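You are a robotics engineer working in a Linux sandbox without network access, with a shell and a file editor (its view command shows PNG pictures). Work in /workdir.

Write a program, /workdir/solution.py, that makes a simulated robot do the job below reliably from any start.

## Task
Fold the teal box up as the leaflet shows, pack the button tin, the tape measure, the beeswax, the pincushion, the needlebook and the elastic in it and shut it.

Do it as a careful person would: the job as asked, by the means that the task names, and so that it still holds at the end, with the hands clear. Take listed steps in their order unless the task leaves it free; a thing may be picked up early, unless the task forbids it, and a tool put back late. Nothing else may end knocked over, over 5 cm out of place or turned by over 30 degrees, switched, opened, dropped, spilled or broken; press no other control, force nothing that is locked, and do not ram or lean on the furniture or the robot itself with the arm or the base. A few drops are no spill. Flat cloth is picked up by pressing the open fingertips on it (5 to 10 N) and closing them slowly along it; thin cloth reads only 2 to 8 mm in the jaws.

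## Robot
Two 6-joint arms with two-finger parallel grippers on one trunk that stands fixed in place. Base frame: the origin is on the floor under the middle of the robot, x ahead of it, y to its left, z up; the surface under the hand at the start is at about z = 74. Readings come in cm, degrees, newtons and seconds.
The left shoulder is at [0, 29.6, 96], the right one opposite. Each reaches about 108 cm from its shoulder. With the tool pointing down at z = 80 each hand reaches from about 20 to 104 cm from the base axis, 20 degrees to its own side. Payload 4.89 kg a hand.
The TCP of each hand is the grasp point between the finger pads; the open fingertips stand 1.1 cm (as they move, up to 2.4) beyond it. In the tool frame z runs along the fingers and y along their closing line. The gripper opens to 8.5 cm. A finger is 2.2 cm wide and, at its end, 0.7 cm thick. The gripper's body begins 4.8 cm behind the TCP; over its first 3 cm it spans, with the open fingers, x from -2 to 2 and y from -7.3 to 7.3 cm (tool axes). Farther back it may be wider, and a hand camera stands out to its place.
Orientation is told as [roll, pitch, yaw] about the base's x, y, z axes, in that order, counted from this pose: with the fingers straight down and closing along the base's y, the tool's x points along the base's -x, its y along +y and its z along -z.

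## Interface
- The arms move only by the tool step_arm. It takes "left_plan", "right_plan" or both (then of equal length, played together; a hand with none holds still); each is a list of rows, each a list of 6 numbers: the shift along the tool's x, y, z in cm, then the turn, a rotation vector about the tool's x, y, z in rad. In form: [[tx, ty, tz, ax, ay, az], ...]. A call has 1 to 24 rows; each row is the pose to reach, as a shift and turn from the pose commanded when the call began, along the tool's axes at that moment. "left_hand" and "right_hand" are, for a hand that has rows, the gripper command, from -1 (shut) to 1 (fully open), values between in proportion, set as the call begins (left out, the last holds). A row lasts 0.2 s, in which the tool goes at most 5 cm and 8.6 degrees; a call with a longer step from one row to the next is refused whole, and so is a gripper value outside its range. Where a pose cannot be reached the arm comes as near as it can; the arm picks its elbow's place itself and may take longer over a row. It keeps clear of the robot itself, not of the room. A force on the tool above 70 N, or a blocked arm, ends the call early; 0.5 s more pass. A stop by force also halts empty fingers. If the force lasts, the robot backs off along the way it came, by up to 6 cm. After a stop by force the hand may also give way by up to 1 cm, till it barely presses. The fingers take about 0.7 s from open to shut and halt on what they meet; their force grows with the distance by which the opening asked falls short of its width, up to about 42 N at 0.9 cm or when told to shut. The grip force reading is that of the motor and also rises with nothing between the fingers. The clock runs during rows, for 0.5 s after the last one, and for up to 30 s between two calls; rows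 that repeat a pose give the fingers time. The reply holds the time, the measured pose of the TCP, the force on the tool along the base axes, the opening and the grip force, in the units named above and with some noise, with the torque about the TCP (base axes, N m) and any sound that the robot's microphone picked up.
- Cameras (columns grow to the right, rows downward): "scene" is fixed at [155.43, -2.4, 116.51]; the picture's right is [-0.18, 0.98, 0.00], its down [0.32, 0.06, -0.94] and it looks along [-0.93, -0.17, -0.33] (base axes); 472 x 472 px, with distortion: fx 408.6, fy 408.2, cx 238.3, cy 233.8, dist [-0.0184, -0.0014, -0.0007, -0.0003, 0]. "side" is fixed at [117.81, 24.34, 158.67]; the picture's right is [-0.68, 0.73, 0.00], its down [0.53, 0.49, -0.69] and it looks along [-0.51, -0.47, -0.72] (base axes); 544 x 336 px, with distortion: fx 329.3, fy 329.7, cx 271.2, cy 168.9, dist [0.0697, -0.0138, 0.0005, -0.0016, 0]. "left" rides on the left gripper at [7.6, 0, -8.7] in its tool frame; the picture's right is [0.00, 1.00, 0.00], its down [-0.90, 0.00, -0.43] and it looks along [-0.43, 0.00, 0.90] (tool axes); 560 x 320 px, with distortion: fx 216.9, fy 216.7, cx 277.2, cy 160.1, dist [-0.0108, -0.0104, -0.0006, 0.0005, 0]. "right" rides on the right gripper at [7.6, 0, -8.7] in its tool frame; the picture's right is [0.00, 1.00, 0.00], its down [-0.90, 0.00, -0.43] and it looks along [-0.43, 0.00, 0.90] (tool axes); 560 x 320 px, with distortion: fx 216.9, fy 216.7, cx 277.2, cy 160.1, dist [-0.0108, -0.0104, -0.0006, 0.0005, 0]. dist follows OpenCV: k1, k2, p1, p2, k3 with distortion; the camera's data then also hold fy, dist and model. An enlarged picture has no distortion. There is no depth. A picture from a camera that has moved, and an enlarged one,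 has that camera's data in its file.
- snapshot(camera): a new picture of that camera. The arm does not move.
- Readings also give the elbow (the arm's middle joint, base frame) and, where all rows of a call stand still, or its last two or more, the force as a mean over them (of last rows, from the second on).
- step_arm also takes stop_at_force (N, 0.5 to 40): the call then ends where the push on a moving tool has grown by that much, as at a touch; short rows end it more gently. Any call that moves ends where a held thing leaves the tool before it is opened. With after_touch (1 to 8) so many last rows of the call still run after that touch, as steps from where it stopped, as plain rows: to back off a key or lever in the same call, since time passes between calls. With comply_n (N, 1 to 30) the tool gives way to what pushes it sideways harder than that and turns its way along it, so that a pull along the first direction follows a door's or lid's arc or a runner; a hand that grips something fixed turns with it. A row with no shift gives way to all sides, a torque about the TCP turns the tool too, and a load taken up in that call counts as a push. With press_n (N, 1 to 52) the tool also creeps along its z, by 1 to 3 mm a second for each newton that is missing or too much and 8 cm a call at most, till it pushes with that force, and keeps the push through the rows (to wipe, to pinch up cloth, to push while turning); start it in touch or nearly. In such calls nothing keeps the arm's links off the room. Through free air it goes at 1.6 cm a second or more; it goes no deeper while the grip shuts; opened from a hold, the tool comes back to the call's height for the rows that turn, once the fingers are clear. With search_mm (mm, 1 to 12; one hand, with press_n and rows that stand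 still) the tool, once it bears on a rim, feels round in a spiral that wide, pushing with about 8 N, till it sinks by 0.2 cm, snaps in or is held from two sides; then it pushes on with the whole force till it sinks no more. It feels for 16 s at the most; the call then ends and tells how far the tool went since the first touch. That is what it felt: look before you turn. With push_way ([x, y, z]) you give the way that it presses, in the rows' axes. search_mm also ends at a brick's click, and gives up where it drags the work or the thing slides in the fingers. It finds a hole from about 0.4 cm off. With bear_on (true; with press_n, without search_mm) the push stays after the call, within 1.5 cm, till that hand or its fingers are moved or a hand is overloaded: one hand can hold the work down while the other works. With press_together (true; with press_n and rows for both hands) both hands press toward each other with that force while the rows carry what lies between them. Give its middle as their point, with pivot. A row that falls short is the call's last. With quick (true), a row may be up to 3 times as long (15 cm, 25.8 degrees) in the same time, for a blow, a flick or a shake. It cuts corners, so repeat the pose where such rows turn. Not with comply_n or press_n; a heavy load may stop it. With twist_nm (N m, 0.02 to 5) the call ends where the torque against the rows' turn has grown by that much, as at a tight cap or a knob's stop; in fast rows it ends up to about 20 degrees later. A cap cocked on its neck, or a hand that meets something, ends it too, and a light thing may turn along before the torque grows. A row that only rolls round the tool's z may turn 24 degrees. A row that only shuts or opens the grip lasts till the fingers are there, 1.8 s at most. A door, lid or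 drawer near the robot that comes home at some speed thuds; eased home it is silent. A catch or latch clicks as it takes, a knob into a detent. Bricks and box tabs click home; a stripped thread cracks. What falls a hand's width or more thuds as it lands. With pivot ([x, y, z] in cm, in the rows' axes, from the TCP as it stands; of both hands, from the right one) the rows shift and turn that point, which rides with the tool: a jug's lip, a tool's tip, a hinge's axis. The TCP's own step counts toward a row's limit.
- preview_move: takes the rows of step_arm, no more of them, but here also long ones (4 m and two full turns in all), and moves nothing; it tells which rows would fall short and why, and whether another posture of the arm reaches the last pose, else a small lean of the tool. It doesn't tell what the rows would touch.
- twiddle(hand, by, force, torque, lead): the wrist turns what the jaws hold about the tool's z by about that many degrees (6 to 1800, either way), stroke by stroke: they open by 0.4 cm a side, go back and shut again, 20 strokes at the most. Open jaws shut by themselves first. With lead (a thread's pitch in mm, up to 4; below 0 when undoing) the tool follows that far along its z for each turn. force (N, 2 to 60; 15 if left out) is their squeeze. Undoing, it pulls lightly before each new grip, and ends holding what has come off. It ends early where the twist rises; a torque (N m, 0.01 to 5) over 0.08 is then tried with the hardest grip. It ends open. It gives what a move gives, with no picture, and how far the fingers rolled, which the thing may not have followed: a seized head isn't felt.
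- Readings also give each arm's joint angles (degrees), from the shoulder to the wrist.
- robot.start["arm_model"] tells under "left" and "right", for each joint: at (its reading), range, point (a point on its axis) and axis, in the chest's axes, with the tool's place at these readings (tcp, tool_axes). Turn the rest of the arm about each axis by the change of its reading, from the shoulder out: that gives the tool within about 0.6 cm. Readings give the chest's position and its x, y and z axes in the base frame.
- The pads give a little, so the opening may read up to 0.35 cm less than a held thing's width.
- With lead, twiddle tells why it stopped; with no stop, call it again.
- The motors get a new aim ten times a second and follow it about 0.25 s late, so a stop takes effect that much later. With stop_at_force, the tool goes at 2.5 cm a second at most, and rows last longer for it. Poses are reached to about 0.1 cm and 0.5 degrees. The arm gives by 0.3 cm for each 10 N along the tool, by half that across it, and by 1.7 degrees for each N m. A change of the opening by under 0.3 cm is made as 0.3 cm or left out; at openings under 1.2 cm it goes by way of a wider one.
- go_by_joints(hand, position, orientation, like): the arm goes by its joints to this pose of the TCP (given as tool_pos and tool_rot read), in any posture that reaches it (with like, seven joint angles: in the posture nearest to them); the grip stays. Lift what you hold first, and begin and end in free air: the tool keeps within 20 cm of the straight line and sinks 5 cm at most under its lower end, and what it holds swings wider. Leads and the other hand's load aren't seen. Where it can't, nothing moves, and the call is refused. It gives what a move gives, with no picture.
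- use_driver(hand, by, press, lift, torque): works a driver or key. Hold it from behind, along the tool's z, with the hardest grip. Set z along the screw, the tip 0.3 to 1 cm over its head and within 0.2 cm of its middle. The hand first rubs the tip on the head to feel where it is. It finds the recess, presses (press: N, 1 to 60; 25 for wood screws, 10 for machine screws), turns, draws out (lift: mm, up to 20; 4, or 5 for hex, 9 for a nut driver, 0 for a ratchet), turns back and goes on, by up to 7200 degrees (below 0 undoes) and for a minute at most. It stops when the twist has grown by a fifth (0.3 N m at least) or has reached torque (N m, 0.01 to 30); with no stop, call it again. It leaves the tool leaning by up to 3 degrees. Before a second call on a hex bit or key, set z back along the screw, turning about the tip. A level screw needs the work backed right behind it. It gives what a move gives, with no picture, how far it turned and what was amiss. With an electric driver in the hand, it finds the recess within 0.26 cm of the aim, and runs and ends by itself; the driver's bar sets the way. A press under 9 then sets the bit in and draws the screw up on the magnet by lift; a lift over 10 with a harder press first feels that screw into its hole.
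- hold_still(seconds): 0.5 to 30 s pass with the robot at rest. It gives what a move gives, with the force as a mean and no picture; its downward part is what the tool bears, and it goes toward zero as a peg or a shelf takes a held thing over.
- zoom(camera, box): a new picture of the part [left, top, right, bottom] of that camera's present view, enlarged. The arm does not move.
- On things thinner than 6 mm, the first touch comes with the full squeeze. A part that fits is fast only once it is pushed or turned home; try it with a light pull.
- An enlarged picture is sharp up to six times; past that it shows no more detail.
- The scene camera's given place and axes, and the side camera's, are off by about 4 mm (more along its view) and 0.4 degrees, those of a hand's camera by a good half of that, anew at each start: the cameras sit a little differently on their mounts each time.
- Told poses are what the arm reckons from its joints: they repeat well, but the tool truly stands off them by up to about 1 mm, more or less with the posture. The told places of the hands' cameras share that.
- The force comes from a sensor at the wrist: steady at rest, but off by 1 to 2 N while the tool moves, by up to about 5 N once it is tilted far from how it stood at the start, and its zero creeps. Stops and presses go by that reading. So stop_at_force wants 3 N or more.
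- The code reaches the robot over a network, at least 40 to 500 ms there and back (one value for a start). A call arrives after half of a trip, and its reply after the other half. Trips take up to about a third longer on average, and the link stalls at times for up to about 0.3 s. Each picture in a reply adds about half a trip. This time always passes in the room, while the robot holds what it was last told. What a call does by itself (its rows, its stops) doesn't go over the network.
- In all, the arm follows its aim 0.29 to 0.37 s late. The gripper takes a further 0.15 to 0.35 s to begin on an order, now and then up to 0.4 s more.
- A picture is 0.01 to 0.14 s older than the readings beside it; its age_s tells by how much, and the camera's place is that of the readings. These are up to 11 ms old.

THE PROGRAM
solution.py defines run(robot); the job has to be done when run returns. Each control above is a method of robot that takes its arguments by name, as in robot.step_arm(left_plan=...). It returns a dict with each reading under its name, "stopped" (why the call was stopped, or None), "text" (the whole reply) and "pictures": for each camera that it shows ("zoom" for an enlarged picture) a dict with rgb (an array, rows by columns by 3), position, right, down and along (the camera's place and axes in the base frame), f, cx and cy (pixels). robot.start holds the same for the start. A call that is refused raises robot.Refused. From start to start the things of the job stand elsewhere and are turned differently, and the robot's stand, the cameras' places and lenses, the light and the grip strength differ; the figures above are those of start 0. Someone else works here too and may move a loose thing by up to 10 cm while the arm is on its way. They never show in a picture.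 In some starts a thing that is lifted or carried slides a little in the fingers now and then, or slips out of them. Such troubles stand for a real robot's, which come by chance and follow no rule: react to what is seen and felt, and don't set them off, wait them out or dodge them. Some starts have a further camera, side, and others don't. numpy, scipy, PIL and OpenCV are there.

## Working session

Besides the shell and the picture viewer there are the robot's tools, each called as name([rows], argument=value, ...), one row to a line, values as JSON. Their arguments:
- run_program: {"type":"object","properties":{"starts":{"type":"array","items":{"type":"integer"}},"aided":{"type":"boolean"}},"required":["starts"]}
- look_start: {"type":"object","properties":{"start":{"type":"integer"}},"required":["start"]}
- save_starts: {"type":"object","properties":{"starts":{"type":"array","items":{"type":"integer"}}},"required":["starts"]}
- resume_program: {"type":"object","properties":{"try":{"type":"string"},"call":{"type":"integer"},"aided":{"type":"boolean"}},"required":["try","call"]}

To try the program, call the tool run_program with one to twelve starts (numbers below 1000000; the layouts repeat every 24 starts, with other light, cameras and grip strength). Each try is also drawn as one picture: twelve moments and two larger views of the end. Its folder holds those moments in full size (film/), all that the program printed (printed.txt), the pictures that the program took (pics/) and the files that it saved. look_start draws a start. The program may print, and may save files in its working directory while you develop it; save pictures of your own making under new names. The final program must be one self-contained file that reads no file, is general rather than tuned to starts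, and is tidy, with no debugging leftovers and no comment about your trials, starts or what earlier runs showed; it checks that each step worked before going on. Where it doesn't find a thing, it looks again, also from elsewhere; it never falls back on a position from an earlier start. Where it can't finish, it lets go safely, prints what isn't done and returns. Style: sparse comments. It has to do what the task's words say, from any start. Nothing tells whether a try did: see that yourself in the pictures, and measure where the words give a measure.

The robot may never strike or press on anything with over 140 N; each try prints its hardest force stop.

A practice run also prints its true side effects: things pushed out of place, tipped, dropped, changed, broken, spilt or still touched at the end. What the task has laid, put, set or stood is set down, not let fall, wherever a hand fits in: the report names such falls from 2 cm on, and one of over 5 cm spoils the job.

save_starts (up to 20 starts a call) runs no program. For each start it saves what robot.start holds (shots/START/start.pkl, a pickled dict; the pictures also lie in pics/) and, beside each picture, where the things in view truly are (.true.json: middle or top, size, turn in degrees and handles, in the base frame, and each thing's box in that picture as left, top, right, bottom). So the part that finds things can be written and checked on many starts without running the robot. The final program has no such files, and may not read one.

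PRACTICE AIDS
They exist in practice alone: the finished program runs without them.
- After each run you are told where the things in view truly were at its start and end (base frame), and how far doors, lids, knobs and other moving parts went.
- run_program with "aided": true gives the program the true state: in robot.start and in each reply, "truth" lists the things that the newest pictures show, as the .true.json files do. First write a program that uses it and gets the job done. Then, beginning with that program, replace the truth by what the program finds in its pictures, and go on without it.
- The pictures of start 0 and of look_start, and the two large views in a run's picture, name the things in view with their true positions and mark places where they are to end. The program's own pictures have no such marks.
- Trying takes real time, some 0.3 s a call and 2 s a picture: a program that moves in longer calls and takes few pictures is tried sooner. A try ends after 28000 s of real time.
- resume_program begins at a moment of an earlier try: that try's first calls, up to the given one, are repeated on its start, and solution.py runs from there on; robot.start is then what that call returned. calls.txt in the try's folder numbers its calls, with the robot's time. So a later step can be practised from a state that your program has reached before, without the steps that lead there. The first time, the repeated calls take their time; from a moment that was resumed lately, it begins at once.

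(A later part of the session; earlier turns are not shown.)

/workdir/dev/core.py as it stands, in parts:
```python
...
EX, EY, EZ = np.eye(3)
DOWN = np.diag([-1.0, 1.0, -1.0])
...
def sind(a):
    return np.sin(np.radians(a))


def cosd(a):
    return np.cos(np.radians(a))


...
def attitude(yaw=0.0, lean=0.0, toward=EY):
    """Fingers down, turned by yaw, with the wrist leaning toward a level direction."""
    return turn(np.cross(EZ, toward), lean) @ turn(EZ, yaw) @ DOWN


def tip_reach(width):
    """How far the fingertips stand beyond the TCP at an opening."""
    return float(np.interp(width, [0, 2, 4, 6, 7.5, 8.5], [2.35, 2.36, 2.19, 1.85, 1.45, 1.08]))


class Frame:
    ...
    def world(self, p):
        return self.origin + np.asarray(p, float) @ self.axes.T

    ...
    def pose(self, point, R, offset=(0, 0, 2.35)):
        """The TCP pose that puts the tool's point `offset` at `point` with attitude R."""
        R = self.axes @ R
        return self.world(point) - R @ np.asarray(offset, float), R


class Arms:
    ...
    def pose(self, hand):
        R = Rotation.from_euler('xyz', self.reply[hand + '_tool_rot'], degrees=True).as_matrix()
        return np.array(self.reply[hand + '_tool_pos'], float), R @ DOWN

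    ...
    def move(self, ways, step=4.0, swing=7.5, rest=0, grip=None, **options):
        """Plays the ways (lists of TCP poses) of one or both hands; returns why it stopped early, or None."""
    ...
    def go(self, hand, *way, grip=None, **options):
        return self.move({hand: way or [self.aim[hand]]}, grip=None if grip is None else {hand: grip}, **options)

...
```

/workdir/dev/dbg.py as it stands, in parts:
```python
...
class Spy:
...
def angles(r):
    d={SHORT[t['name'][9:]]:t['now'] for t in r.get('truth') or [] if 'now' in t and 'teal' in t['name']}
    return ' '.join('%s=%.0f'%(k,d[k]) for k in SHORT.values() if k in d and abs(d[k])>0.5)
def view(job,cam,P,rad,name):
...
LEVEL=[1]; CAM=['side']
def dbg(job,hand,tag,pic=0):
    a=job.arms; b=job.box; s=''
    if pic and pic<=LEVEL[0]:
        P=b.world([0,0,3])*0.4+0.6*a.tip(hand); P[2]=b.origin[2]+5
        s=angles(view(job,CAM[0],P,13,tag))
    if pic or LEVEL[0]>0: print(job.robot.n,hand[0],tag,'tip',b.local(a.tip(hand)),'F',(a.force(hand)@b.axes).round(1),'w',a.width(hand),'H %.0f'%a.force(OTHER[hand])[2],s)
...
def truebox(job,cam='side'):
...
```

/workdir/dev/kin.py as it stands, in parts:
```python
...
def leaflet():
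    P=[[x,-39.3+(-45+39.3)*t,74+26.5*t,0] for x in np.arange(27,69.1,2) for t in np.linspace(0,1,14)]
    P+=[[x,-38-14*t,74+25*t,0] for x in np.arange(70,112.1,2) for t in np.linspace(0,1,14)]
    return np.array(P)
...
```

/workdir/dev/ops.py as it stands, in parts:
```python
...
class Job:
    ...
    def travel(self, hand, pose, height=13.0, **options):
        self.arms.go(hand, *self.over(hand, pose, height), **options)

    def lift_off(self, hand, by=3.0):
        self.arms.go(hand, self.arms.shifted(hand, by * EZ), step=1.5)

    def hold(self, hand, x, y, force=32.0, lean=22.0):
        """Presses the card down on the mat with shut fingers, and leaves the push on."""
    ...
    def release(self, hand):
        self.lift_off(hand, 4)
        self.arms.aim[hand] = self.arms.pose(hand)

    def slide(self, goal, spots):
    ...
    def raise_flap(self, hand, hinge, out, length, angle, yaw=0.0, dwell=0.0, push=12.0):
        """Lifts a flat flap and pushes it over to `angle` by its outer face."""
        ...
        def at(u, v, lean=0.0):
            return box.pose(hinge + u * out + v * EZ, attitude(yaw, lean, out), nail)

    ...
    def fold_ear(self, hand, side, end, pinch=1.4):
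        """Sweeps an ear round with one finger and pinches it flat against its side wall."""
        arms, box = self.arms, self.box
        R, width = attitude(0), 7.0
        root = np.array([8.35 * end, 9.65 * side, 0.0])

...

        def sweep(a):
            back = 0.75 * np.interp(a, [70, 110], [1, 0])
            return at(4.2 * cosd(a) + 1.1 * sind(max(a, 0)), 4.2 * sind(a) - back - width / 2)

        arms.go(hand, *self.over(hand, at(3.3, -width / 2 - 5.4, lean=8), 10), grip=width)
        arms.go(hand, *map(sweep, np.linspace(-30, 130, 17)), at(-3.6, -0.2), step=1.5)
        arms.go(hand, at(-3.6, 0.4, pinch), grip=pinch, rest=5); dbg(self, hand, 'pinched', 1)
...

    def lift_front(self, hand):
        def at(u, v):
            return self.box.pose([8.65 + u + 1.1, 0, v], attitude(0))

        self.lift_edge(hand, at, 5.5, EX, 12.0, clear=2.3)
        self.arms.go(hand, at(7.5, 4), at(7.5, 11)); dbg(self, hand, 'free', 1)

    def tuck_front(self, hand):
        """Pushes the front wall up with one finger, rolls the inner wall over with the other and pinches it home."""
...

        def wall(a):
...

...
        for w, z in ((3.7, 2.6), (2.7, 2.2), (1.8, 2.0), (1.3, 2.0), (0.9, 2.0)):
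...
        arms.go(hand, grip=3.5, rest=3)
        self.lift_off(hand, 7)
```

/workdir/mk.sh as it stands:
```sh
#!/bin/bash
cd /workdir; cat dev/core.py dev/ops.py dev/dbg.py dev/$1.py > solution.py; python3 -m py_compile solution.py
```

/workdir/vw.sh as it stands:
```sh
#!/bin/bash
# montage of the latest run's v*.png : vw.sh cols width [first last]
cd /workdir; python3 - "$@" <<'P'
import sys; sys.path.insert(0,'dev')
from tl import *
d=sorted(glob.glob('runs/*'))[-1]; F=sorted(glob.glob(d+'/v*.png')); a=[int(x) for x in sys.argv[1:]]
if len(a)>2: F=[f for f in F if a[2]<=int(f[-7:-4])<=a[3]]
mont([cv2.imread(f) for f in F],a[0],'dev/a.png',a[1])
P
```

```bash
cd /workdir && python3 - <<'E'
s=open('dev/ops.py').read()
s=s.replace("""        arms.go(hand, at(-3.6, -0.2), grip=width, rest=3)
        self.lift_off(hand, 5)
""","""        arms.go(hand, *[arms.aim[hand]] * 3, at(-3.6, 1.3, 3.3), at(-3.6, 1.3, 3.3, z=8.0), grip=3.3, step=1.2)
""")
s=s.replace("""        def at(along, inward, width=width, lean=0.0):
            return box.pose(root + [end * along, -side * inward, 2.3]""","""        def at(along, inward, width=width, lean=0.0, z=2.3):
            return box.pose(root + [end * along, -side * inward, z]""")
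s=s.replace("at(3.6, -width / 2 - 5.2, lean=8)","at(3.3, -width / 2 - 5.4, lean=8)").replace("np.linspace(-20, 130, 16)","np.linspace(-30, 130, 17)")
i=s.index('        def wall(a):')
s=s[:i]+'''        def wall(a):
            return at(8.65 + 4.4 * cosd(a) + 0.15 * sind(a), 0.15 + 4.4 * sind(a) - 0.15 * cosd(a), 8.0, np.interp(a, [30, 80], [25, 42]))

        self.travel(hand, at(15.5, 1.2, 8.0, 25), grip=8.0)
        arms.go(hand, *map(wall, (20, 30, 40, 50, 60, 70, 80, 90)), step=1.2); dbg(self, hand, 'wall', 1)
        arms.go(hand, at(9.0, 4.55, 6.4, 42), grip=6.4, rest=2)
        arms.go(hand, at(9.0, 4.55, 4.8, 42), grip=4.8, rest=2); dbg(self, hand, 'narrow', 1)
        arms.go(hand, at(8.8, 4.5, 4.8, 15), swing=6); dbg(self, hand, 'lean15', 1)
        arms.go(hand, at(8.8, 4.4, 4.8, 0), swing=5); dbg(self, hand, 'lean0', 1)
        arms.go(hand, at(8.8, 3.3, 4.8), step=0.4); dbg(self, hand, 'down', 1)
        for w, z in ((3.7, 2.6), (2.7, 2.2), (1.8, 2.0), (1.3, 2.0), (0.9, 2.0)):
            arms.go(hand, at(8.9 - (0.1 if w < 1.4 else 0), z, w), grip=w, rest=3); dbg(self, hand, 'pinch %.1f gf %.0f' % (w, arms.reply[hand + '_gripper_force']), 1)
        arms.go(hand, grip=3.5, rest=3)
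        self.lift_off(hand, 7)
'''
open('dev/ops.py','w').write(s)
E
cat > dev/x4.py <<'E'
def run(robot):
    job=Job(Spy(robot)); arms=job.arms; truebox(job); LEVEL[0]=1
    arms.move({'right':[(np.array([70,-20,110.]),DOWN)],'left':[(np.array([45,10,105.]),DOWN)]})
    job.slide(Frame([57,-5.5,74.07],2),{'left':[-20,0],'right':[11,0]}); truebox(job)
    job.travel('left',job.box.pose([0,22,12],attitude(0)))
    job.hold('right',0,-4.5)
    job.raise_flap('left',[0,9.65],EY,5.35,160,dwell=3); truebox(job)
    job.fold_ear('left',1,1); job.fold_ear('left',1,-1); truebox(job)
    job.release('right'); job.travel('right',job.box.pose([0,-17,12],attitude(0)))
    job.hold('left',0,4.5)
    job.raise_flap('right',[0,-9.65],-EY,5.35,167,dwell=3); truebox(job)
    job.fold_ear('right',-1,-1); job.fold_ear('right',-1,1); truebox(job)
    job.release('left'); job.hold('left',-3.3,4.5,38)
    job.raise_flap('right',[14.1,0],EX,5.65,160,yaw=90,dwell=2); truebox(job)
    job.lift_front('right'); job.tuck_front('right'); truebox(job)
E
./mk.sh x4
```

```text
(no output)
```

run_program(starts=[14], aided=true)

```text
start 14: the program crashed; ended at 152 s after 74 calls; force stops 1, the hardest at 70 N; side effects: mh leaflet was pushed out of place; kit box is still touched; kit box inner is still touched; picture: runs/021_start14/film.png
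truly, at the start (base frame, cm): teal box middle [64.0, -13.4, 74.3], turned 78.0 degrees; button tin middle [102.0, -31.0, 75.9], turned -180.0 degrees; teal box inside top [63.9, -13.4, 74.4], turned 78.0 degrees; tape measure middle [93.0, -22.0, 75.8], turned -180.0 degrees; beeswax middle [102.0, -13.0, 75.8], turned -180.0 degrees; pincushion middle [93.0, -31.0, 75.9], turned -180.0 degrees; needlebook middle [102.0, -22.0, 75.8], turned -176.0 degrees; elastic middle [93.0, -13.0, 75.8], turned 177.0 degrees; helicopter leaflet middle [48.0, -48.9, 87.3], turned 0.0 degrees; lower rotor middle [62.5, -62.3, 74.7], turned 0.0 degrees; teal box right back ear middle [55.5, 0.9, 74.3], turned to 0.0 degrees (shut 90.0, open 0.0); helicopter frame middle [56.5, -68.5, 75.8], turned 0.0 degrees; teal box left side middle [61.5, -25.5, 74.3], turned to 0.0 degrees (shut 90.0, open 0.0); teal box right lid wing middle [44.4, 2.2, 74.3], turned to 0.0 degrees (shut 90.0, open 0.0); teal box right side middle [66.6, -1.4, 74.3], turned to 0.0 degrees (shut 90.0, open 0.0); teal box left back ear middle [50.5, -23.1, 74.3], turned to 0.0 degrees (shut 90.0, open 0.0)
truly, at the end (base frame, cm): teal box middle [54.1, -11.5, 74.3], turned 95.0 degrees; button tin middle [102.0, -31.0, 75.9], turned -180.0 degrees; teal box inside top [53.9, -11.5, 74.4], turned 95.0 degrees; tape measure middle [93.0, -22.0, 75.8], turned -180.0 degrees; beeswax middle [102.0, -13.0, 75.8], turned -180.0 degrees; pincushion middle [93.0, -31.0, 75.9], turned -180.0 degrees; needlebook middle [102.0, -22.0, 75.8], turned -176.0 degrees; elastic middle [93.0, -13.0, 75.8], turned 177.0 degrees; teal box inner wall middle [71.2, -10.0, 74.3], turned to -0.1 degrees (shut 90.0, open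 0.0); teal box wall top middle [68.3, -10.3, 74.3], turned to 0.1 degrees (shut 90.0, open 0.0); teal box right side middle [53.2, -1.7, 76.9], turned to 85.6 degrees (shut 90.0, open 0.0); teal box front wall middle [65.3, -10.5, 74.3], turned to -0.0 degrees (shut 90.0, open 0.0); teal box back wall middle [42.8, -12.4, 74.3], turned to 0.0 degrees (shut 90.0, open 0.0); teal box right back ear middle [42.1, -1.7, 76.8], turned to -17.2 degrees (shut 90.0, open 0.0); teal box right front ear middle [64.2, -2.2, 77.0], turned to 29.7 degrees (shut 90.0, open 0.0); teal box left front ear middle [62.9, -17.5, 77.0], turned to 89.5 degrees (shut 90.0, open 0.0)
truly, parts that move: teal box right back ear turns from 90 (shut) to 0 (open) degrees: 0 at the start, -40.6 to 0 on the way, -17.2 at the end; teal box left side turns from 90 (shut) to 0 (open) degrees: 0 at the start, 0 to 159.8 on the way, 88.9 at the end; teal box right lid wing turns from 90 (shut) to 0 (open) degrees: 0 at the start, 0 to 0.1 on the way, 0.1 at the end; teal box right side turns from 90 (shut) to 0 (open) degrees: 0 at the start, -0.9 to 150 on the way, 85.6 at the end; teal box left back ear turns from 90 (shut) to 0 (open) degrees: 0 at the start, -74.4 to 166.9 on the way, 89 at the end; teal box lid turns from 90 (shut) to 0 (open) degrees: -0 at the start, -0 to -0 on the way, 0 at the end; teal box front wall turns from 90 (shut) to 0 (open) degrees: -0 at the start, -0 to 0.6 on the way, -0 at the end; teal box left front ear turns from 90 (shut) to 0 (open) degrees: -0 at the start, -74.4 to 166.7 on the way, 89.5 at the end
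and): the arm was blocked (forearm on something outside); the commanded pose is now the measured one']
 ! 42 ['the right forearm leant on something, up to 55 N']
42 r mat 0.07 tip [  0.2  -16.4    0.11] F [-0.9 -0.5  6.1] w 0.0 H 32 
43 r preload -0.40 7.7 tip [  0.17 -15.47   0.1 ] F [ 0.1 -8.1  2.6] w 0.0 H 33 
44 r preload -0.62 11.8 tip [  0.17 -15.4    0.11] F [ -0.1 -12.2   2.5] w 0.0 H 33 
45 r arc tip [ -0.   -12.46   4.65] F [ 0.2 -0.5  0.2] w 0.0 H 33 
46 r back tip [  0.11 -16.01   2.68] F [-0.3  0.4 -0.1] w 0.0 H 33 
48 r fold tip [ 0.11 -6.46  1.98] F [-5.8 -9.2 21. ] w 0.0 H 32 N=154 P=86 NF=-52 PF=30 NB=-52 PB=-17
49 r dwelt tip [ 0.11 -6.27  1.59] F [-4.  -4.9 13.9] w 0.0 H 32 
51 BOX [ 54.12 -11.5 ] 4.7 tilt 0 N=91 P=86 NF=-39 PF=30 NB=-39 PB=-17
55 r pinched tip [-4.63 -9.24  2.17] F [ 0.   0.2 -0.1] w 1.45 H 33 N=88 P=86 PF=30 NB=167 PB=-17 WT=1
60 r pinched tip [ 4.91 -9.2   2.34] F [ 0.1 -0.5  0.2] w 1.39 H 33 N=89 P=86 NF=167 PF=30 NB=89 PB=-17
62 BOX [ 54.12 -11.52] 4.8 tilt 0 N=89 P=86 NF=90 PF=30 NB=89 PB=-17
65 l hold1 [-2.7  1.3 10.9] tip [-3.27  3.5   0.76] F [-2.8  1.8 12.1] w 0.0 H 0 
67 l hold2 [-2.4  2.  35.2] tip [-3.28  3.5   0.74] F [-2.4  2.5 36.4] w 0.0 H 0 
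70 r mat 0.03 tip [21.36  0.05  0.07] F [-1.2  0.7  3.1] w 0.0 H 38 
71 r preload -0.40 0.2 tip [20.14  0.05  0.37] F [-0.1  0.1  0. ] w 0.0 H 38 
72 r preload -0.99 0.9 tip [19.6   0.07  0.37] F [ 0.6 -0.4  1.5] w 0.0 H 38 
73 r preload -1.55 0.5 tip [19.01  0.07  0.37] F [ 0.2 -0.6  0.7] w 0.0 H 38 
74 r preload -2.12 1.1 tip [18.41  0.05  0.37] F [ 0.9 -0.6  1.3] w 0.0 H 38 
Traceback (most recent call last):
  File "solution.py", line 337, in run
    job.raise_flap('right',[14.1,0],EX,5.65,160,yaw=90,dwell=2); truebox(job)
    ~~~~~~~~~~~~~~^^^^^^^^^^^^^^^^^^^^^^^^^^^^^^^^^^^^^^^^^^^^^
  File "solution.py", line 222, in raise_flap
    self.lift_edge(hand, at, length, out, push)
    ~~~~~~~~~~~~~~^^^^^^^^^^^^^^^^^^^^^^^^^^^^^
  File "solution.py", line 201, in lift_edge
    v, shift, give = self.catch_edge(hand, at, length, out, push, clear)
                     ~~~~~~~~~~~~~~~^^^^^^^^^^^^^^^^^^^^^^^^^^^^^^^^^^^^
  File "solution.py", line 196, in catch_edge
    raise Trouble('missed the edge of a flap')
<run_path>.Trouble: missed the edge of a flap
```

```bash
cd /workdir && head -34 runs/021_start14/printed.txt | cut -c1-260
```

```text
1 BOX [ 64.03 -13.43] -11.7 tilt 0 
4 l slide tip [-19.98  -0.     0.38] F [-1.9  1.6 11.7] w 0.0 H 10 
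4 r slide tip [11.03 -0.03  0.37] F [-2.5 -2.1 10. ] w 0.0 H 12 
5 l slid tip [-27.76   1.55   0.39] F [ 3.7 -0.1 10.3] w 0.0 H 10 
5 r slid tip [2.37 8.89 0.37] F [ 3.6 -3.5  9.8] w 0.0 H 10 
7 BOX [58.07 -6.7 ] -0.7 tilt 0 
10 r hold1 [-2.7 -0.4 11.3] tip [ 0.02 -3.45  0.73] F [-4.1 -0.2 11.9] w 0.0 H 1 
12 r hold2 [-2.   1.7 30.1] tip [ 0.02 -3.46  0.72] F [-3.4  1.9 30.7] w 0.0 H 1 
15 l mat -0.40 tip [-0.05 16.43 -0.35] F [-0.6 -0.4  0.5] w 0.0 H 31 
16 l preload -0.40 16.7 tip [-0.02 15.79 -0.43] F [-0.1 16.2  1.4] w 0.0 H 34 
17 l arc tip [-0.1  12.8   4.27] F [-0.1  0.2 -0.1] w 0.0 H 33 
18 l back tip [-0.06 16.42  2.25] F [ 0.1 -0.3  0.5] w 0.0 H 34 
20 l fold tip [0.01 6.55 2.33] F [-4.   7.3 17.2] w 0.0 H 33 P=147 PF=-26 PB=-26
21 l dwelt tip [0.01 6.41 2.14] F [-2.3  4.8 11.8] w 0.0 H 33 
23 BOX [58.14 -6.96] -0.9 tilt 0 P=85 PF=-17 PB=-17
 ! 25 ['stopped in row 14 (right hand): the force on the tool passed its limit at 70 N (the readings are from after the stop); the commanded pose is now the measured one']
27 l pinched tip [4.82 9.35 2.19] F [0.8 0.5 0.3] w 1.39 H 4 N=1 P=90 PF=45 WT=1
32 l pinched tip [-4.7   9.34  2.13] F [0.1 0.3 0. ] w 1.39 H 3 N=1 P=86 PF=30 PB=-17 WT=1
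34 BOX [ 54.1  -11.58] 4.9 tilt 0 N=1 P=86 PF=30 PB=-17 WT=1
38 l hold1 [-3.3  1.7 15.2] tip [0.06 3.59 0.74] F [-2.7  2.3 15.8] w 0.0 H -0 
40 l hold2 [-2.8 -1.  30.2] tip [0.06 3.59 0.73] F [-2.4 -0.4 30.8] w 0.0 H 0 
 ! 41 ['the right forearm leant on something, up to 66 N', 'stopped in row 5 (right hand): the arm was blocked (forearm on something outside); the commanded pose is now the measured one']
 ! 42 ['the right forearm leant on something, up to 55 N']
42 r mat 0.07 tip [  0.2  -16.4    0.11] F [-0.9 -0.5  6.1] w 0.0 H 32 
43 r preload -0.40 7.7 tip [  0.17 -15.47   0.1 ] F [ 0.1 -8.1  2.6] w 0.0 H 33 
44 r preload -0.62 11.8 tip [  0.17 -15.4    0.11] F [ -0.1 -12.2   2.5] w 0.0 H 33 
45 r arc tip [ -0.   -12.46   4.65] F [ 0.2 -0.5  0.2] w 0.0 H 33 
46 r back tip [  0.11 -16.01   2.68] F [-0.3  0.4 -0.1] w 0.0 H 33 
48 r fold tip [ 0.11 -6.46  1.98] F [-5.8 -9.2 21. ] w 0.0 H 32 N=154 P=86 NF=-52 PF=30 NB=-52 PB=-17
49 r dwelt tip [ 0.11 -6.27  1.59] F [-4.  -4.9 13.9] w 0.0 H 32 
51 BOX [ 54.12 -11.5 ] 4.7 tilt 0 N=91 P=86 NF=-39 PF=30 NB=-39 PB=-17
55 r pinched tip [-4.63 -9.24  2.17] F [ 0.   0.2 -0.1] w 1.45 H 33 N=88 P=86 PF=30 NB=167 PB=-17 WT=1
60 r pinched tip [ 4.91 -9.2   2.34] F [ 0.1 -0.5  0.2] w 1.39 H 33 N=89 P=86 NF=167 PF=30 NB=89 PB=-17
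62 BOX [ 54.12 -11.52] 4.8 tilt 0 N=89 P=86 NF=90 PF=30 NB=89 PB=-17
```

View /workdir/runs/021_start14/film.png

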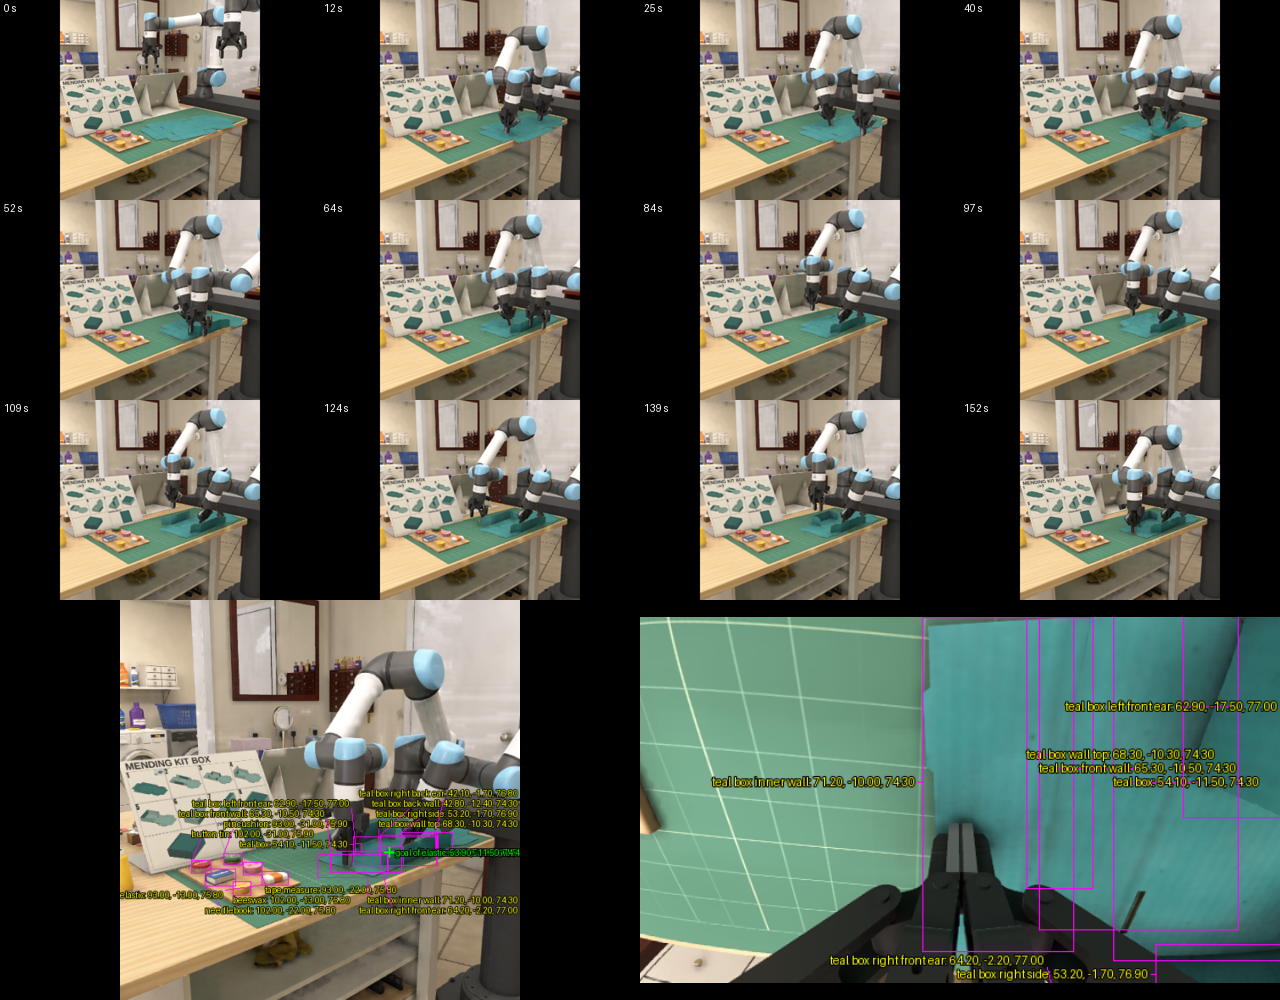

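```bash
cd /workdir
cat > dev/x3.py <<'E'
def run(robot):
    job=Job(Spy(robot,24)); arms=job.arms; LEVEL[0]=2
    truebox(job); box=job.box; hand='left'; side=end=1; width=7.0
    root = np.array([8.35 * end, 9.65 * side, 0.0])
    def at(along, inward, width=width, lean=0.0, z=2.3):
        return box.pose(root + [end * along, -side * inward, z], attitude(0, lean, EY), (0, 0, tip_reach(width)))
    def sweep(a):
        back = 0.75 * np.interp(a, [70, 110], [1, 0])
        return at(4.2 * cosd(a) + 1.1 * sind(max(a, 0)), 4.2 * sind(a) - back - width / 2)
    job.robot.snapshot(camera='scene')
    for part in ((-30,-20,-10),(0,),(10,),(20,),(30,),(40,),(50,),(60,)):
        st=arms.go(hand,*map(sweep,part),step=1.5)
        r=view(job,'scene',box.world([9,9,3]),8,'a%d'%part[-1]); dbg(job,hand,'a%d '%part[-1]+angles(r))
        if st: break
E
./mk.sh x3
```

```text
(no output)
```

resume_program(try="runs/021_start14", call=24, aided=true)

```text
start 14: the program ran to its end; ended at 58 s after 18 calls; force stops 0; side effects: kit box is still touched; kit box right front ear is still touched; picture: runs/022_start14/film.png
truly, at the start (base frame, cm): teal box middle [64.0, -13.4, 74.3], turned 78.0 degrees; button tin middle [102.0, -31.0, 75.9], turned -180.0 degrees; teal box inside top [63.9, -13.4, 74.4], turned 78.0 degrees; tape measure middle [93.0, -22.0, 75.8], turned -180.0 degrees; beeswax middle [102.0, -13.0, 75.8], turned -180.0 degrees; pincushion middle [93.0, -31.0, 75.9], turned -180.0 degrees; needlebook middle [102.0, -22.0, 75.8], turned -176.0 degrees; elastic middle [93.0, -13.0, 75.8], turned 177.0 degrees; helicopter leaflet middle [48.0, -48.9, 87.3], turned 0.0 degrees; lower rotor middle [62.5, -62.3, 74.7],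 turned 0.0 degrees; teal box right back ear middle [55.5, 0.9, 74.3], turned to 0.0 degrees (shut 90.0, open 0.0); helicopter frame middle [56.5, -68.5, 75.8], turned 0.0 degrees; teal box left side middle [61.5, -25.5, 74.3], turned to 0.0 degrees (shut 90.0, open 0.0); teal box right lid wing middle [44.4, 2.2, 74.3], turned to 0.0 degrees (shut 90.0, open 0.0); teal box right side middle [66.6, -1.4, 74.3], turned to 0.0 degrees (shut 90.0, open 0.0); teal box left back ear middle [50.5, -23.1, 74.3], turned to 0.0 degrees (shut 90.0, open 0.0)
truly, at the end (base frame, cm): teal box middle [58.1, -6.9, 74.3], turned 89.0 degrees; button tin middle [102.0, -31.0, 75.9], turned -180.0 degrees; teal box inside top [58.0, -6.9, 74.4], turned 89.0 degrees; tape measure middle [93.0, -22.0, 75.8], turned -180.0 degrees; beeswax middle [102.0, -13.0, 75.8], turned -180.0 degrees; pincushion middle [93.0, -31.0, 75.9], turned -180.0 degrees; needlebook middle [102.0, -22.0, 75.8], turned -176.0 degrees; elastic middle [93.0, -13.0, 75.8], turned 177.0 degrees; teal box right front ear middle [68.0, -0.1, 76.8], turned to 61.0 degrees (shut 90.0, open 0.0); teal box left side middle [58.0, -19.2, 74.3], turned to 0.0 degrees (shut 90.0, open 0.0); teal box front wall middle [69.5, -7.1, 74.3], turned to -0.0 degrees (shut 90.0, open 0.0); teal box wall top middle [72.5, -7.1, 74.3], turned to 0.0 degrees (shut 90.0, open 0.0); teal box right side middle [58.3, 2.6, 76.9], turned to 91.7 degrees (shut 90.0, open 0.0); teal box inner wall middle [75.4, -7.2, 74.3], turned to 0.0 degrees (shut 90.0, open 0.0); teal box back wall middle [46.8, -6.8, 74.3], turned to 0.0 degrees (shut 90.0, open 0.0); teal box left back ear middle [46.7, -19.1, 74.3], turned to 0.0 degrees (shut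 90.0, open 0.0)
truly, parts that move: teal box right back ear turns from 90 (shut) to 0 (open) degrees: 0 at the start, -40.6 to 0 on the way, -17.2 at the end; teal box left side turns from 90 (shut) to 0 (open) degrees: 0 at the start, 0 to 0 on the way, 0 at the end; teal box right lid wing turns from 90 (shut) to 0 (open) degrees: 0 at the start, 0 to 0.1 on the way, 0.1 at the end; teal box right side turns from 90 (shut) to 0 (open) degrees: 0 at the start, -0.9 to 150 on the way, 91.7 at the end; teal box left back ear turns from 90 (shut) to 0 (open) degrees: 0 at the start, 0 to 0 on the way, 0 at the end; teal box lid turns from 90 (shut) to 0 (open) degrees: -0 at the start, -0 to -0 on the way, 0 at the end; teal box front wall turns from 90 (shut) to 0 (open) degrees: -0 at the start, -0 to -0 on the way, -0 at the end; teal box left front ear turns from 90 (shut) to 0 (open) degrees: -0 at the start, -0 to -0 on the way, 0 at the end
25 BOX [58.14 -6.96] -0.9 tilt 0 P=85 PF=-17
28 l a-10 P=88 PF=3 tip [12.58 14.67  1.49] F [-0.   1.1  0.9] w 7.0 H 31 
30 l a0 P=91 PF=12 tip [12.54 13.9   1.46] F [0.1 0.6 0.5] w 7.0 H 31 
32 l a10 P=92 PF=20 tip [12.74 13.17  1.56] F [0.6 0.7 0.7] w 7.0 H 31 
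34 l a20 P=92 PF=28 tip [12.72 12.52  1.52] F [-0.1  1.4 -0.2] w 6.96 H 31 
36 l a30 P=93 PF=36 tip [12.62 11.81  1.51] F [0.7 2.1 0.4] w 6.96 H 31 
38 l a40 P=93 PF=45 tip [12.3  11.21  1.5 ] F [1.5 0.8 0.9] w 7.0 H 31 
40 l a50 P=92 PF=53 tip [11.94 10.71  1.51] F [1.  0.8 0.1] w 7.0 H 31 
42 l a60 P=92 PF=61 tip [11.5  10.25  1.55] F [1.  0.7 0.8] w 7.0 H 31
```

```bash
cd /workdir && ./vw.sh 4 400
```

```text
(no output)
```

View /workdir/dev/a.png

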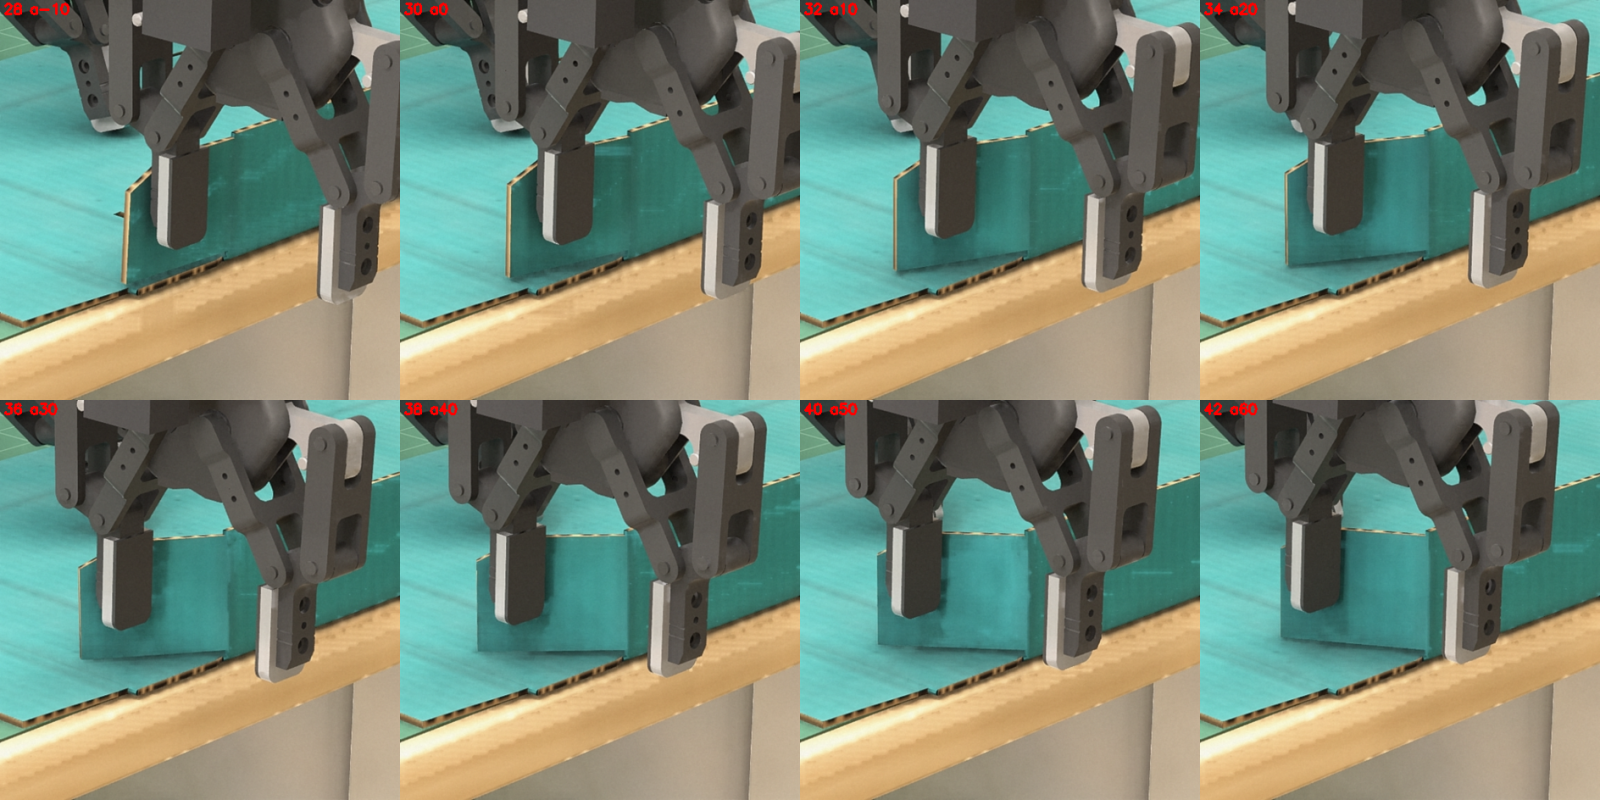

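```bash
cd /workdir && sed -i 's/Spy(robot,24)/Spy(robot,41)/; s/for part in (.*):/for part in ((70,),(80,),(85,),(90,),(95,),(100,),(110,),(120,)):/' dev/x3.py && ./mk.sh x3; sed -n 22,28p runs/021_start14/calls.txt
```

```text
22 46.1 s step_arm
23 46.2 s snapshot
24 48.4 s step_arm
25 51.6 s step_arm
26 53.7 s step_arm
27 53.8 s zoom
28 56.8 s step_arm
```

resume_program(try="runs/022_start14", call=41, aided=true)

```text
start 14: the program ran to its end; ended at 67 s after 18 calls; force stops 0; side effects: kit box is still touched; kit box right front ear is still touched; picture: runs/023_start14/film.png
truly, at the start (base frame, cm): teal box middle [64.0, -13.4, 74.3], turned 78.0 degrees; button tin middle [102.0, -31.0, 75.9], turned -180.0 degrees; teal box inside top [63.9, -13.4, 74.4], turned 78.0 degrees; tape measure middle [93.0, -22.0, 75.8], turned -180.0 degrees; beeswax middle [102.0, -13.0, 75.8], turned -180.0 degrees; pincushion middle [93.0, -31.0, 75.9], turned -180.0 degrees; needlebook middle [102.0, -22.0, 75.8], turned -176.0 degrees; elastic middle [93.0, -13.0, 75.8], turned 177.0 degrees; helicopter leaflet middle [48.0, -48.9, 87.3], turned 0.0 degrees; lower rotor middle [62.5, -62.3, 74.7], turned 0.0 degrees; teal box right back ear middle [55.5, 0.9, 74.3], turned to 0.0 degrees (shut 90.0, open 0.0); helicopter frame middle [56.5, -68.5, 75.8], turned 0.0 degrees; teal box left side middle [61.5, -25.5, 74.3], turned to 0.0 degrees (shut 90.0, open 0.0); teal box right lid wing middle [44.4, 2.2, 74.3], turned to 0.0 degrees (shut 90.0, open 0.0); teal box right side middle [66.6, -1.4, 74.3], turned to 0.0 degrees (shut 90.0, open 0.0); teal box left back ear middle [50.5, -23.1, 74.3], turned to 0.0 degrees (shut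 90.0, open 0.0)
truly, at the end (base frame, cm): teal box middle [58.1, -6.9, 74.3], turned 89.0 degrees; button tin middle [102.0, -31.0, 75.9], turned -180.0 degrees; teal box inside top [58.0, -6.9, 74.4], turned 89.0 degrees; tape measure middle [93.0, -22.0, 75.8], turned -180.0 degrees; beeswax middle [102.0, -13.0, 75.8], turned -180.0 degrees; pincushion middle [93.0, -31.0, 75.9], turned -180.0 degrees; needlebook middle [102.0, -22.0, 75.8], turned -176.0 degrees; elastic middle [93.0, -13.0, 75.8], turned 177.0 degrees; teal box right front ear middle [65.0, 0.4, 77.1], turned to 122.0 degrees (shut 90.0, open 0.0); teal box right side middle [58.3, 2.9, 76.9], turned to 85.4 degrees (shut 90.0, open 0.0); teal box left side middle [58.0, -19.2, 74.3], turned to 0.0 degrees (shut 90.0, open 0.0); teal box front wall middle [69.5, -7.1, 74.3], turned to -0.0 degrees (shut 90.0, open 0.0); teal box back wall middle [46.8, -6.7, 74.3], turned to 0.0 degrees (shut 90.0, open 0.0); teal box wall top middle [72.5, -7.1, 74.3], turned to 0.0 degrees (shut 90.0, open 0.0); teal box left back ear middle [46.7, -19.0, 74.3], turned to 0.0 degrees (shut 90.0, open 0.0); teal box left front ear middle [69.2, -19.4, 74.3], turned to 0.0 degrees (shut 90.0, open 0.0)
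truly, parts that move: teal box right back ear turns from 90 (shut) to 0 (open) degrees: 0 at the start, 0 to 0 on the way, 0 at the end; teal box left side turns from 90 (shut) to 0 (open) degrees: 0 at the start, 0 to 0 on the way, 0 at the end; teal box right lid wing turns from 90 (shut) to 0 (open) degrees: 0 at the start, 0 to 0 on the way, 0 at the end; teal box right side turns from 90 (shut) to 0 (open) degrees: 0 at the start, 0 to 93.2 on the way, 85.4 at the end; teal box left back ear turns from 90 (shut) to 0 (open) degrees: 0 at the start, 0 to 0 on the way, 0 at the end; teal box right front ear turns from 90 (shut) to 0 (open) degrees: -17.3 at the start, -17.3 to 122 on the way, 122 at the end; teal box back wall turns from 90 (shut) to 0 (open) degrees: 0 at the start, 0 to 0 on the way, 0 at the end; teal box front wall turns from 90 (shut) to 0 (open) degrees: 0 at the start, 0 to 0 on the way, -0 at the end
42 BOX [58.14 -6.94] -0.9 tilt 0 P=92 PF=61
45 l a70 P=91 PF=72 tip [10.78  9.94  1.51] F [0.6 0.5 0.6] w 7.0 H 31 
47 l a80 P=90 PF=82 tip [10.15  9.57  1.54] F [1.1 0.8 0.9] w 7.0 H 31 
49 l a85 P=90 PF=87 tip [9.78 9.48 1.58] F [1.1 0.  0.5] w 7.0 H 31 
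51 l a90 P=90 PF=92 tip [9.45 9.32 1.5 ] F [0.8 0.5 0.1] w 7.0 H 31 
53 l a95 P=89 PF=97 tip [9.04 9.31 1.51] F [ 1.  -0.2  0.2] w 7.0 H 30 
55 l a100 P=89 PF=103 tip [8.64 9.21 1.53] F [1.  0.1 0.7] w 7.0 H 31 
57 l a110 P=87 PF=112 tip [7.93 9.2  1.56] F [ 1.3  0.5 -0.1] w 7.0 H 31 
59 l a120 P=85 PF=122 tip [7.16 9.48 1.56] F [1.3 0.2 0.3] w 7.0 H 30
```

```bash
cd /workdir && ./vw.sh 4 400
```

```text
(no output)
```

View /workdir/dev/a.png

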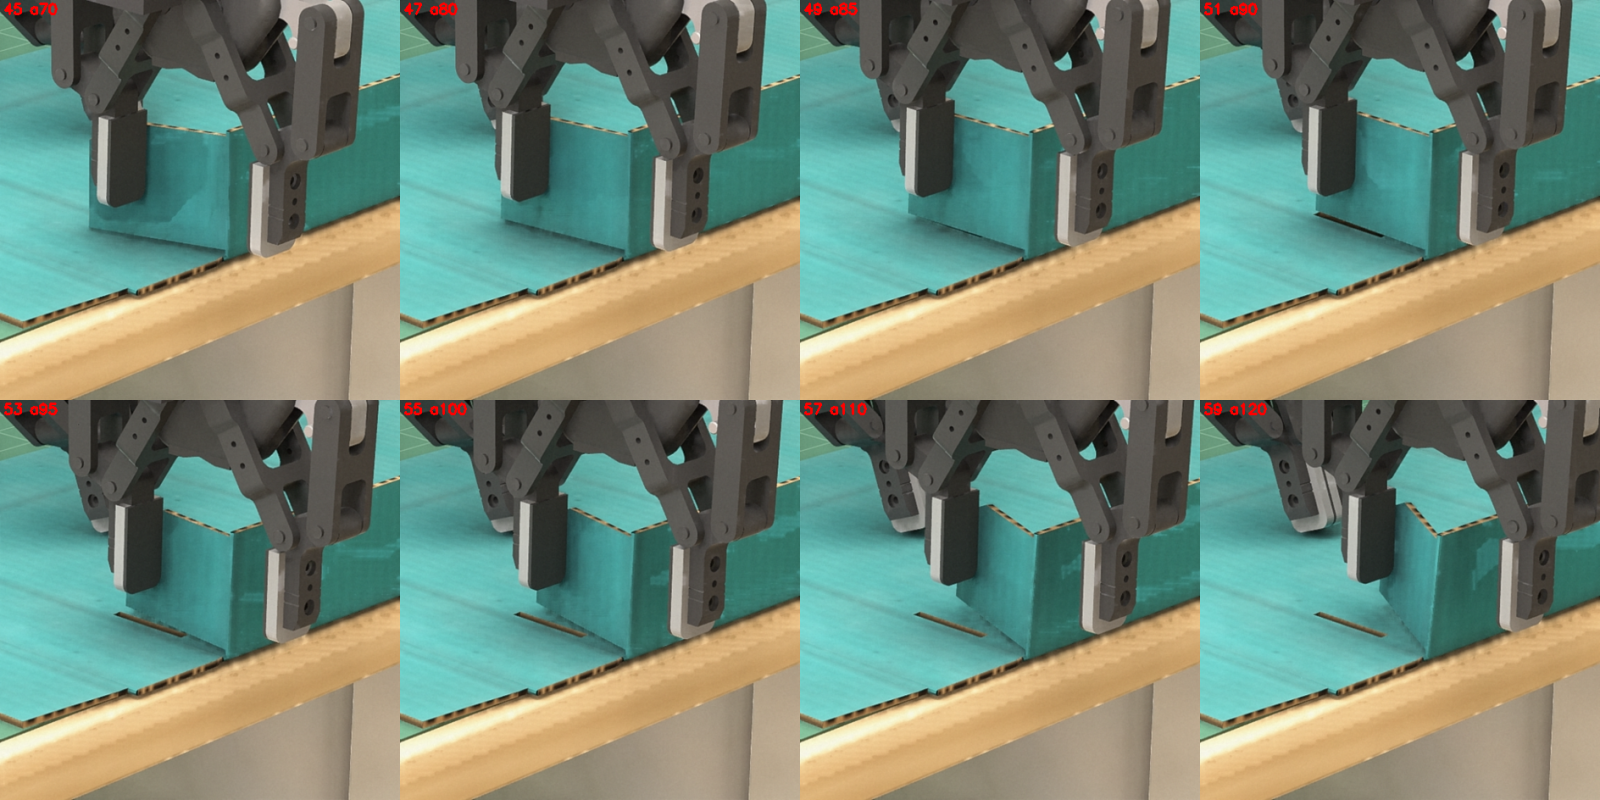

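```bash
cd /workdir && sed -i 's/Spy(robot,41)/Spy(robot,24)/; s/for part in (.*):/for part in (range(-30,41,10),range(50,81,10),range(90,131,10)):/' dev/x3.py && ./mk.sh x3
```

```text
(no output)
```

resume_program(try="runs/021_start14", call=24, aided=true)

```text
start 14: the program ran to its end; ended at 55 s after 8 calls; force stops 0; side effects: kit box is still touched; kit box right front ear is still touched; picture: runs/024_start14/film.png
truly, at the start (base frame, cm): teal box middle [64.0, -13.4, 74.3], turned 78.0 degrees; button tin middle [102.0, -31.0, 75.9], turned -180.0 degrees; teal box inside top [63.9, -13.4, 74.4], turned 78.0 degrees; tape measure middle [93.0, -22.0, 75.8], turned -180.0 degrees; beeswax middle [102.0, -13.0, 75.8], turned -180.0 degrees; pincushion middle [93.0, -31.0, 75.9], turned -180.0 degrees; needlebook middle [102.0, -22.0, 75.8], turned -176.0 degrees; elastic middle [93.0, -13.0, 75.8], turned 177.0 degrees; helicopter leaflet middle [48.0, -48.9, 87.3], turned 0.0 degrees; lower rotor middle [62.5, -62.3, 74.7], turned 0.0 degrees; teal box right back ear middle [55.5, 0.9, 74.3], turned to 0.0 degrees (shut 90.0, open 0.0); helicopter frame middle [56.5, -68.5, 75.8], turned 0.0 degrees; teal box left side middle [61.5, -25.5, 74.3], turned to 0.0 degrees (shut 90.0, open 0.0); teal box right lid wing middle [44.4, 2.2, 74.3], turned to 0.0 degrees (shut 90.0, open 0.0); teal box right side middle [66.6, -1.4, 74.3], turned to 0.0 degrees (shut 90.0, open 0.0); teal box left back ear middle [50.5, -23.1, 74.3], turned to 0.0 degrees (shut 90.0, open 0.0)
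truly, at the end (base frame, cm): teal box middle [58.1, -6.9, 74.3], turned 89.0 degrees; button tin middle [102.0, -31.0, 75.9], turned -180.0 degrees; teal box inside top [58.0, -6.9, 74.4], turned 89.0 degrees; tape measure middle [93.0, -22.0, 75.8], turned -180.0 degrees; beeswax middle [102.0, -13.0, 75.8], turned -180.0 degrees; pincushion middle [93.0, -31.0, 75.9], turned -180.0 degrees; needlebook middle [102.0, -22.0, 75.8], turned -176.0 degrees; elastic middle [93.0, -13.0, 75.8], turned 177.0 degrees; teal box right front ear middle [64.6, 0.6, 77.1], turned to 132.1 degrees (shut 90.0, open 0.0); teal box right side middle [58.3, 2.9, 76.9], turned to 86.0 degrees (shut 90.0, open 0.0); teal box left side middle [58.0, -19.3, 74.3], turned to 0.0 degrees (shut 90.0, open 0.0); teal box front wall middle [69.5, -7.1, 74.3], turned to -0.0 degrees (shut 90.0, open 0.0); teal box back wall middle [46.8, -6.8, 74.3], turned to 0.0 degrees (shut 90.0, open 0.0); teal box wall top middle [72.4, -7.1, 74.3], turned to 0.0 degrees (shut 90.0, open 0.0); teal box left back ear middle [46.7, -19.1, 74.3], turned to 0.0 degrees (shut 90.0, open 0.0); teal box left front ear middle [69.2, -19.4, 74.3], turned to 0.0 degrees (shut 90.0, open 0.0)
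truly, parts that move: teal box right back ear turns from 90 (shut) to 0 (open) degrees: 0 at the start, 0 to 0 on the way, 0 at the end; teal box left side turns from 90 (shut) to 0 (open) degrees: 0 at the start, 0 to 0 on the way, 0 at the end; teal box right lid wing turns from 90 (shut) to 0 (open) degrees: 0 at the start, 0 to 0 on the way, 0 at the end; teal box right side turns from 90 (shut) to 0 (open) degrees: 0 at the start, 0 to 92.7 on the way, 86 at the end; teal box left back ear turns from 90 (shut) to 0 (open) degrees: 0 at the start, 0 to 0 on the way, 0 at the end; teal box right front ear turns from 90 (shut) to 0 (open) degrees: -17.3 at the start, -17.3 to 132.2 on the way, 132.1 at the end; teal box back wall turns from 90 (shut) to 0 (open) degrees: 0 at the start, 0 to 0 on the way, 0 at the end; teal box front wall turns from 90 (shut) to 0 (open) degrees: 0 at the start, 0 to 0 on the way, -0 at the end
25 BOX [58.14 -6.96] -0.9 tilt 0 P=85 PF=-17
28 l a40 P=93 PF=45 tip [12.31 11.21  1.55] F [1.3 1.8 1.3] w 6.96 H 31 
30 l a80 P=92 PF=80 tip [10.26  9.59  1.52] F [1.1 0.4 1. ] w 7.0 H 30 
32 l a130 P=86 PF=132 tip [6.54 9.95 1.54] F [ 0.6 -0.8  0.8] w 7.03 H 31
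```

```bash
cd /workdir && cat > dev/x3.py <<'E'
def run(robot):
    job=Job(Spy(robot,22)); arms=job.arms; LEVEL[0]=1
    truebox(job)
    job.fold_ear('left',1,1); job.fold_ear('left',1,-1); truebox(job)
E
./mk.sh x3
```

```text
(no output)
```

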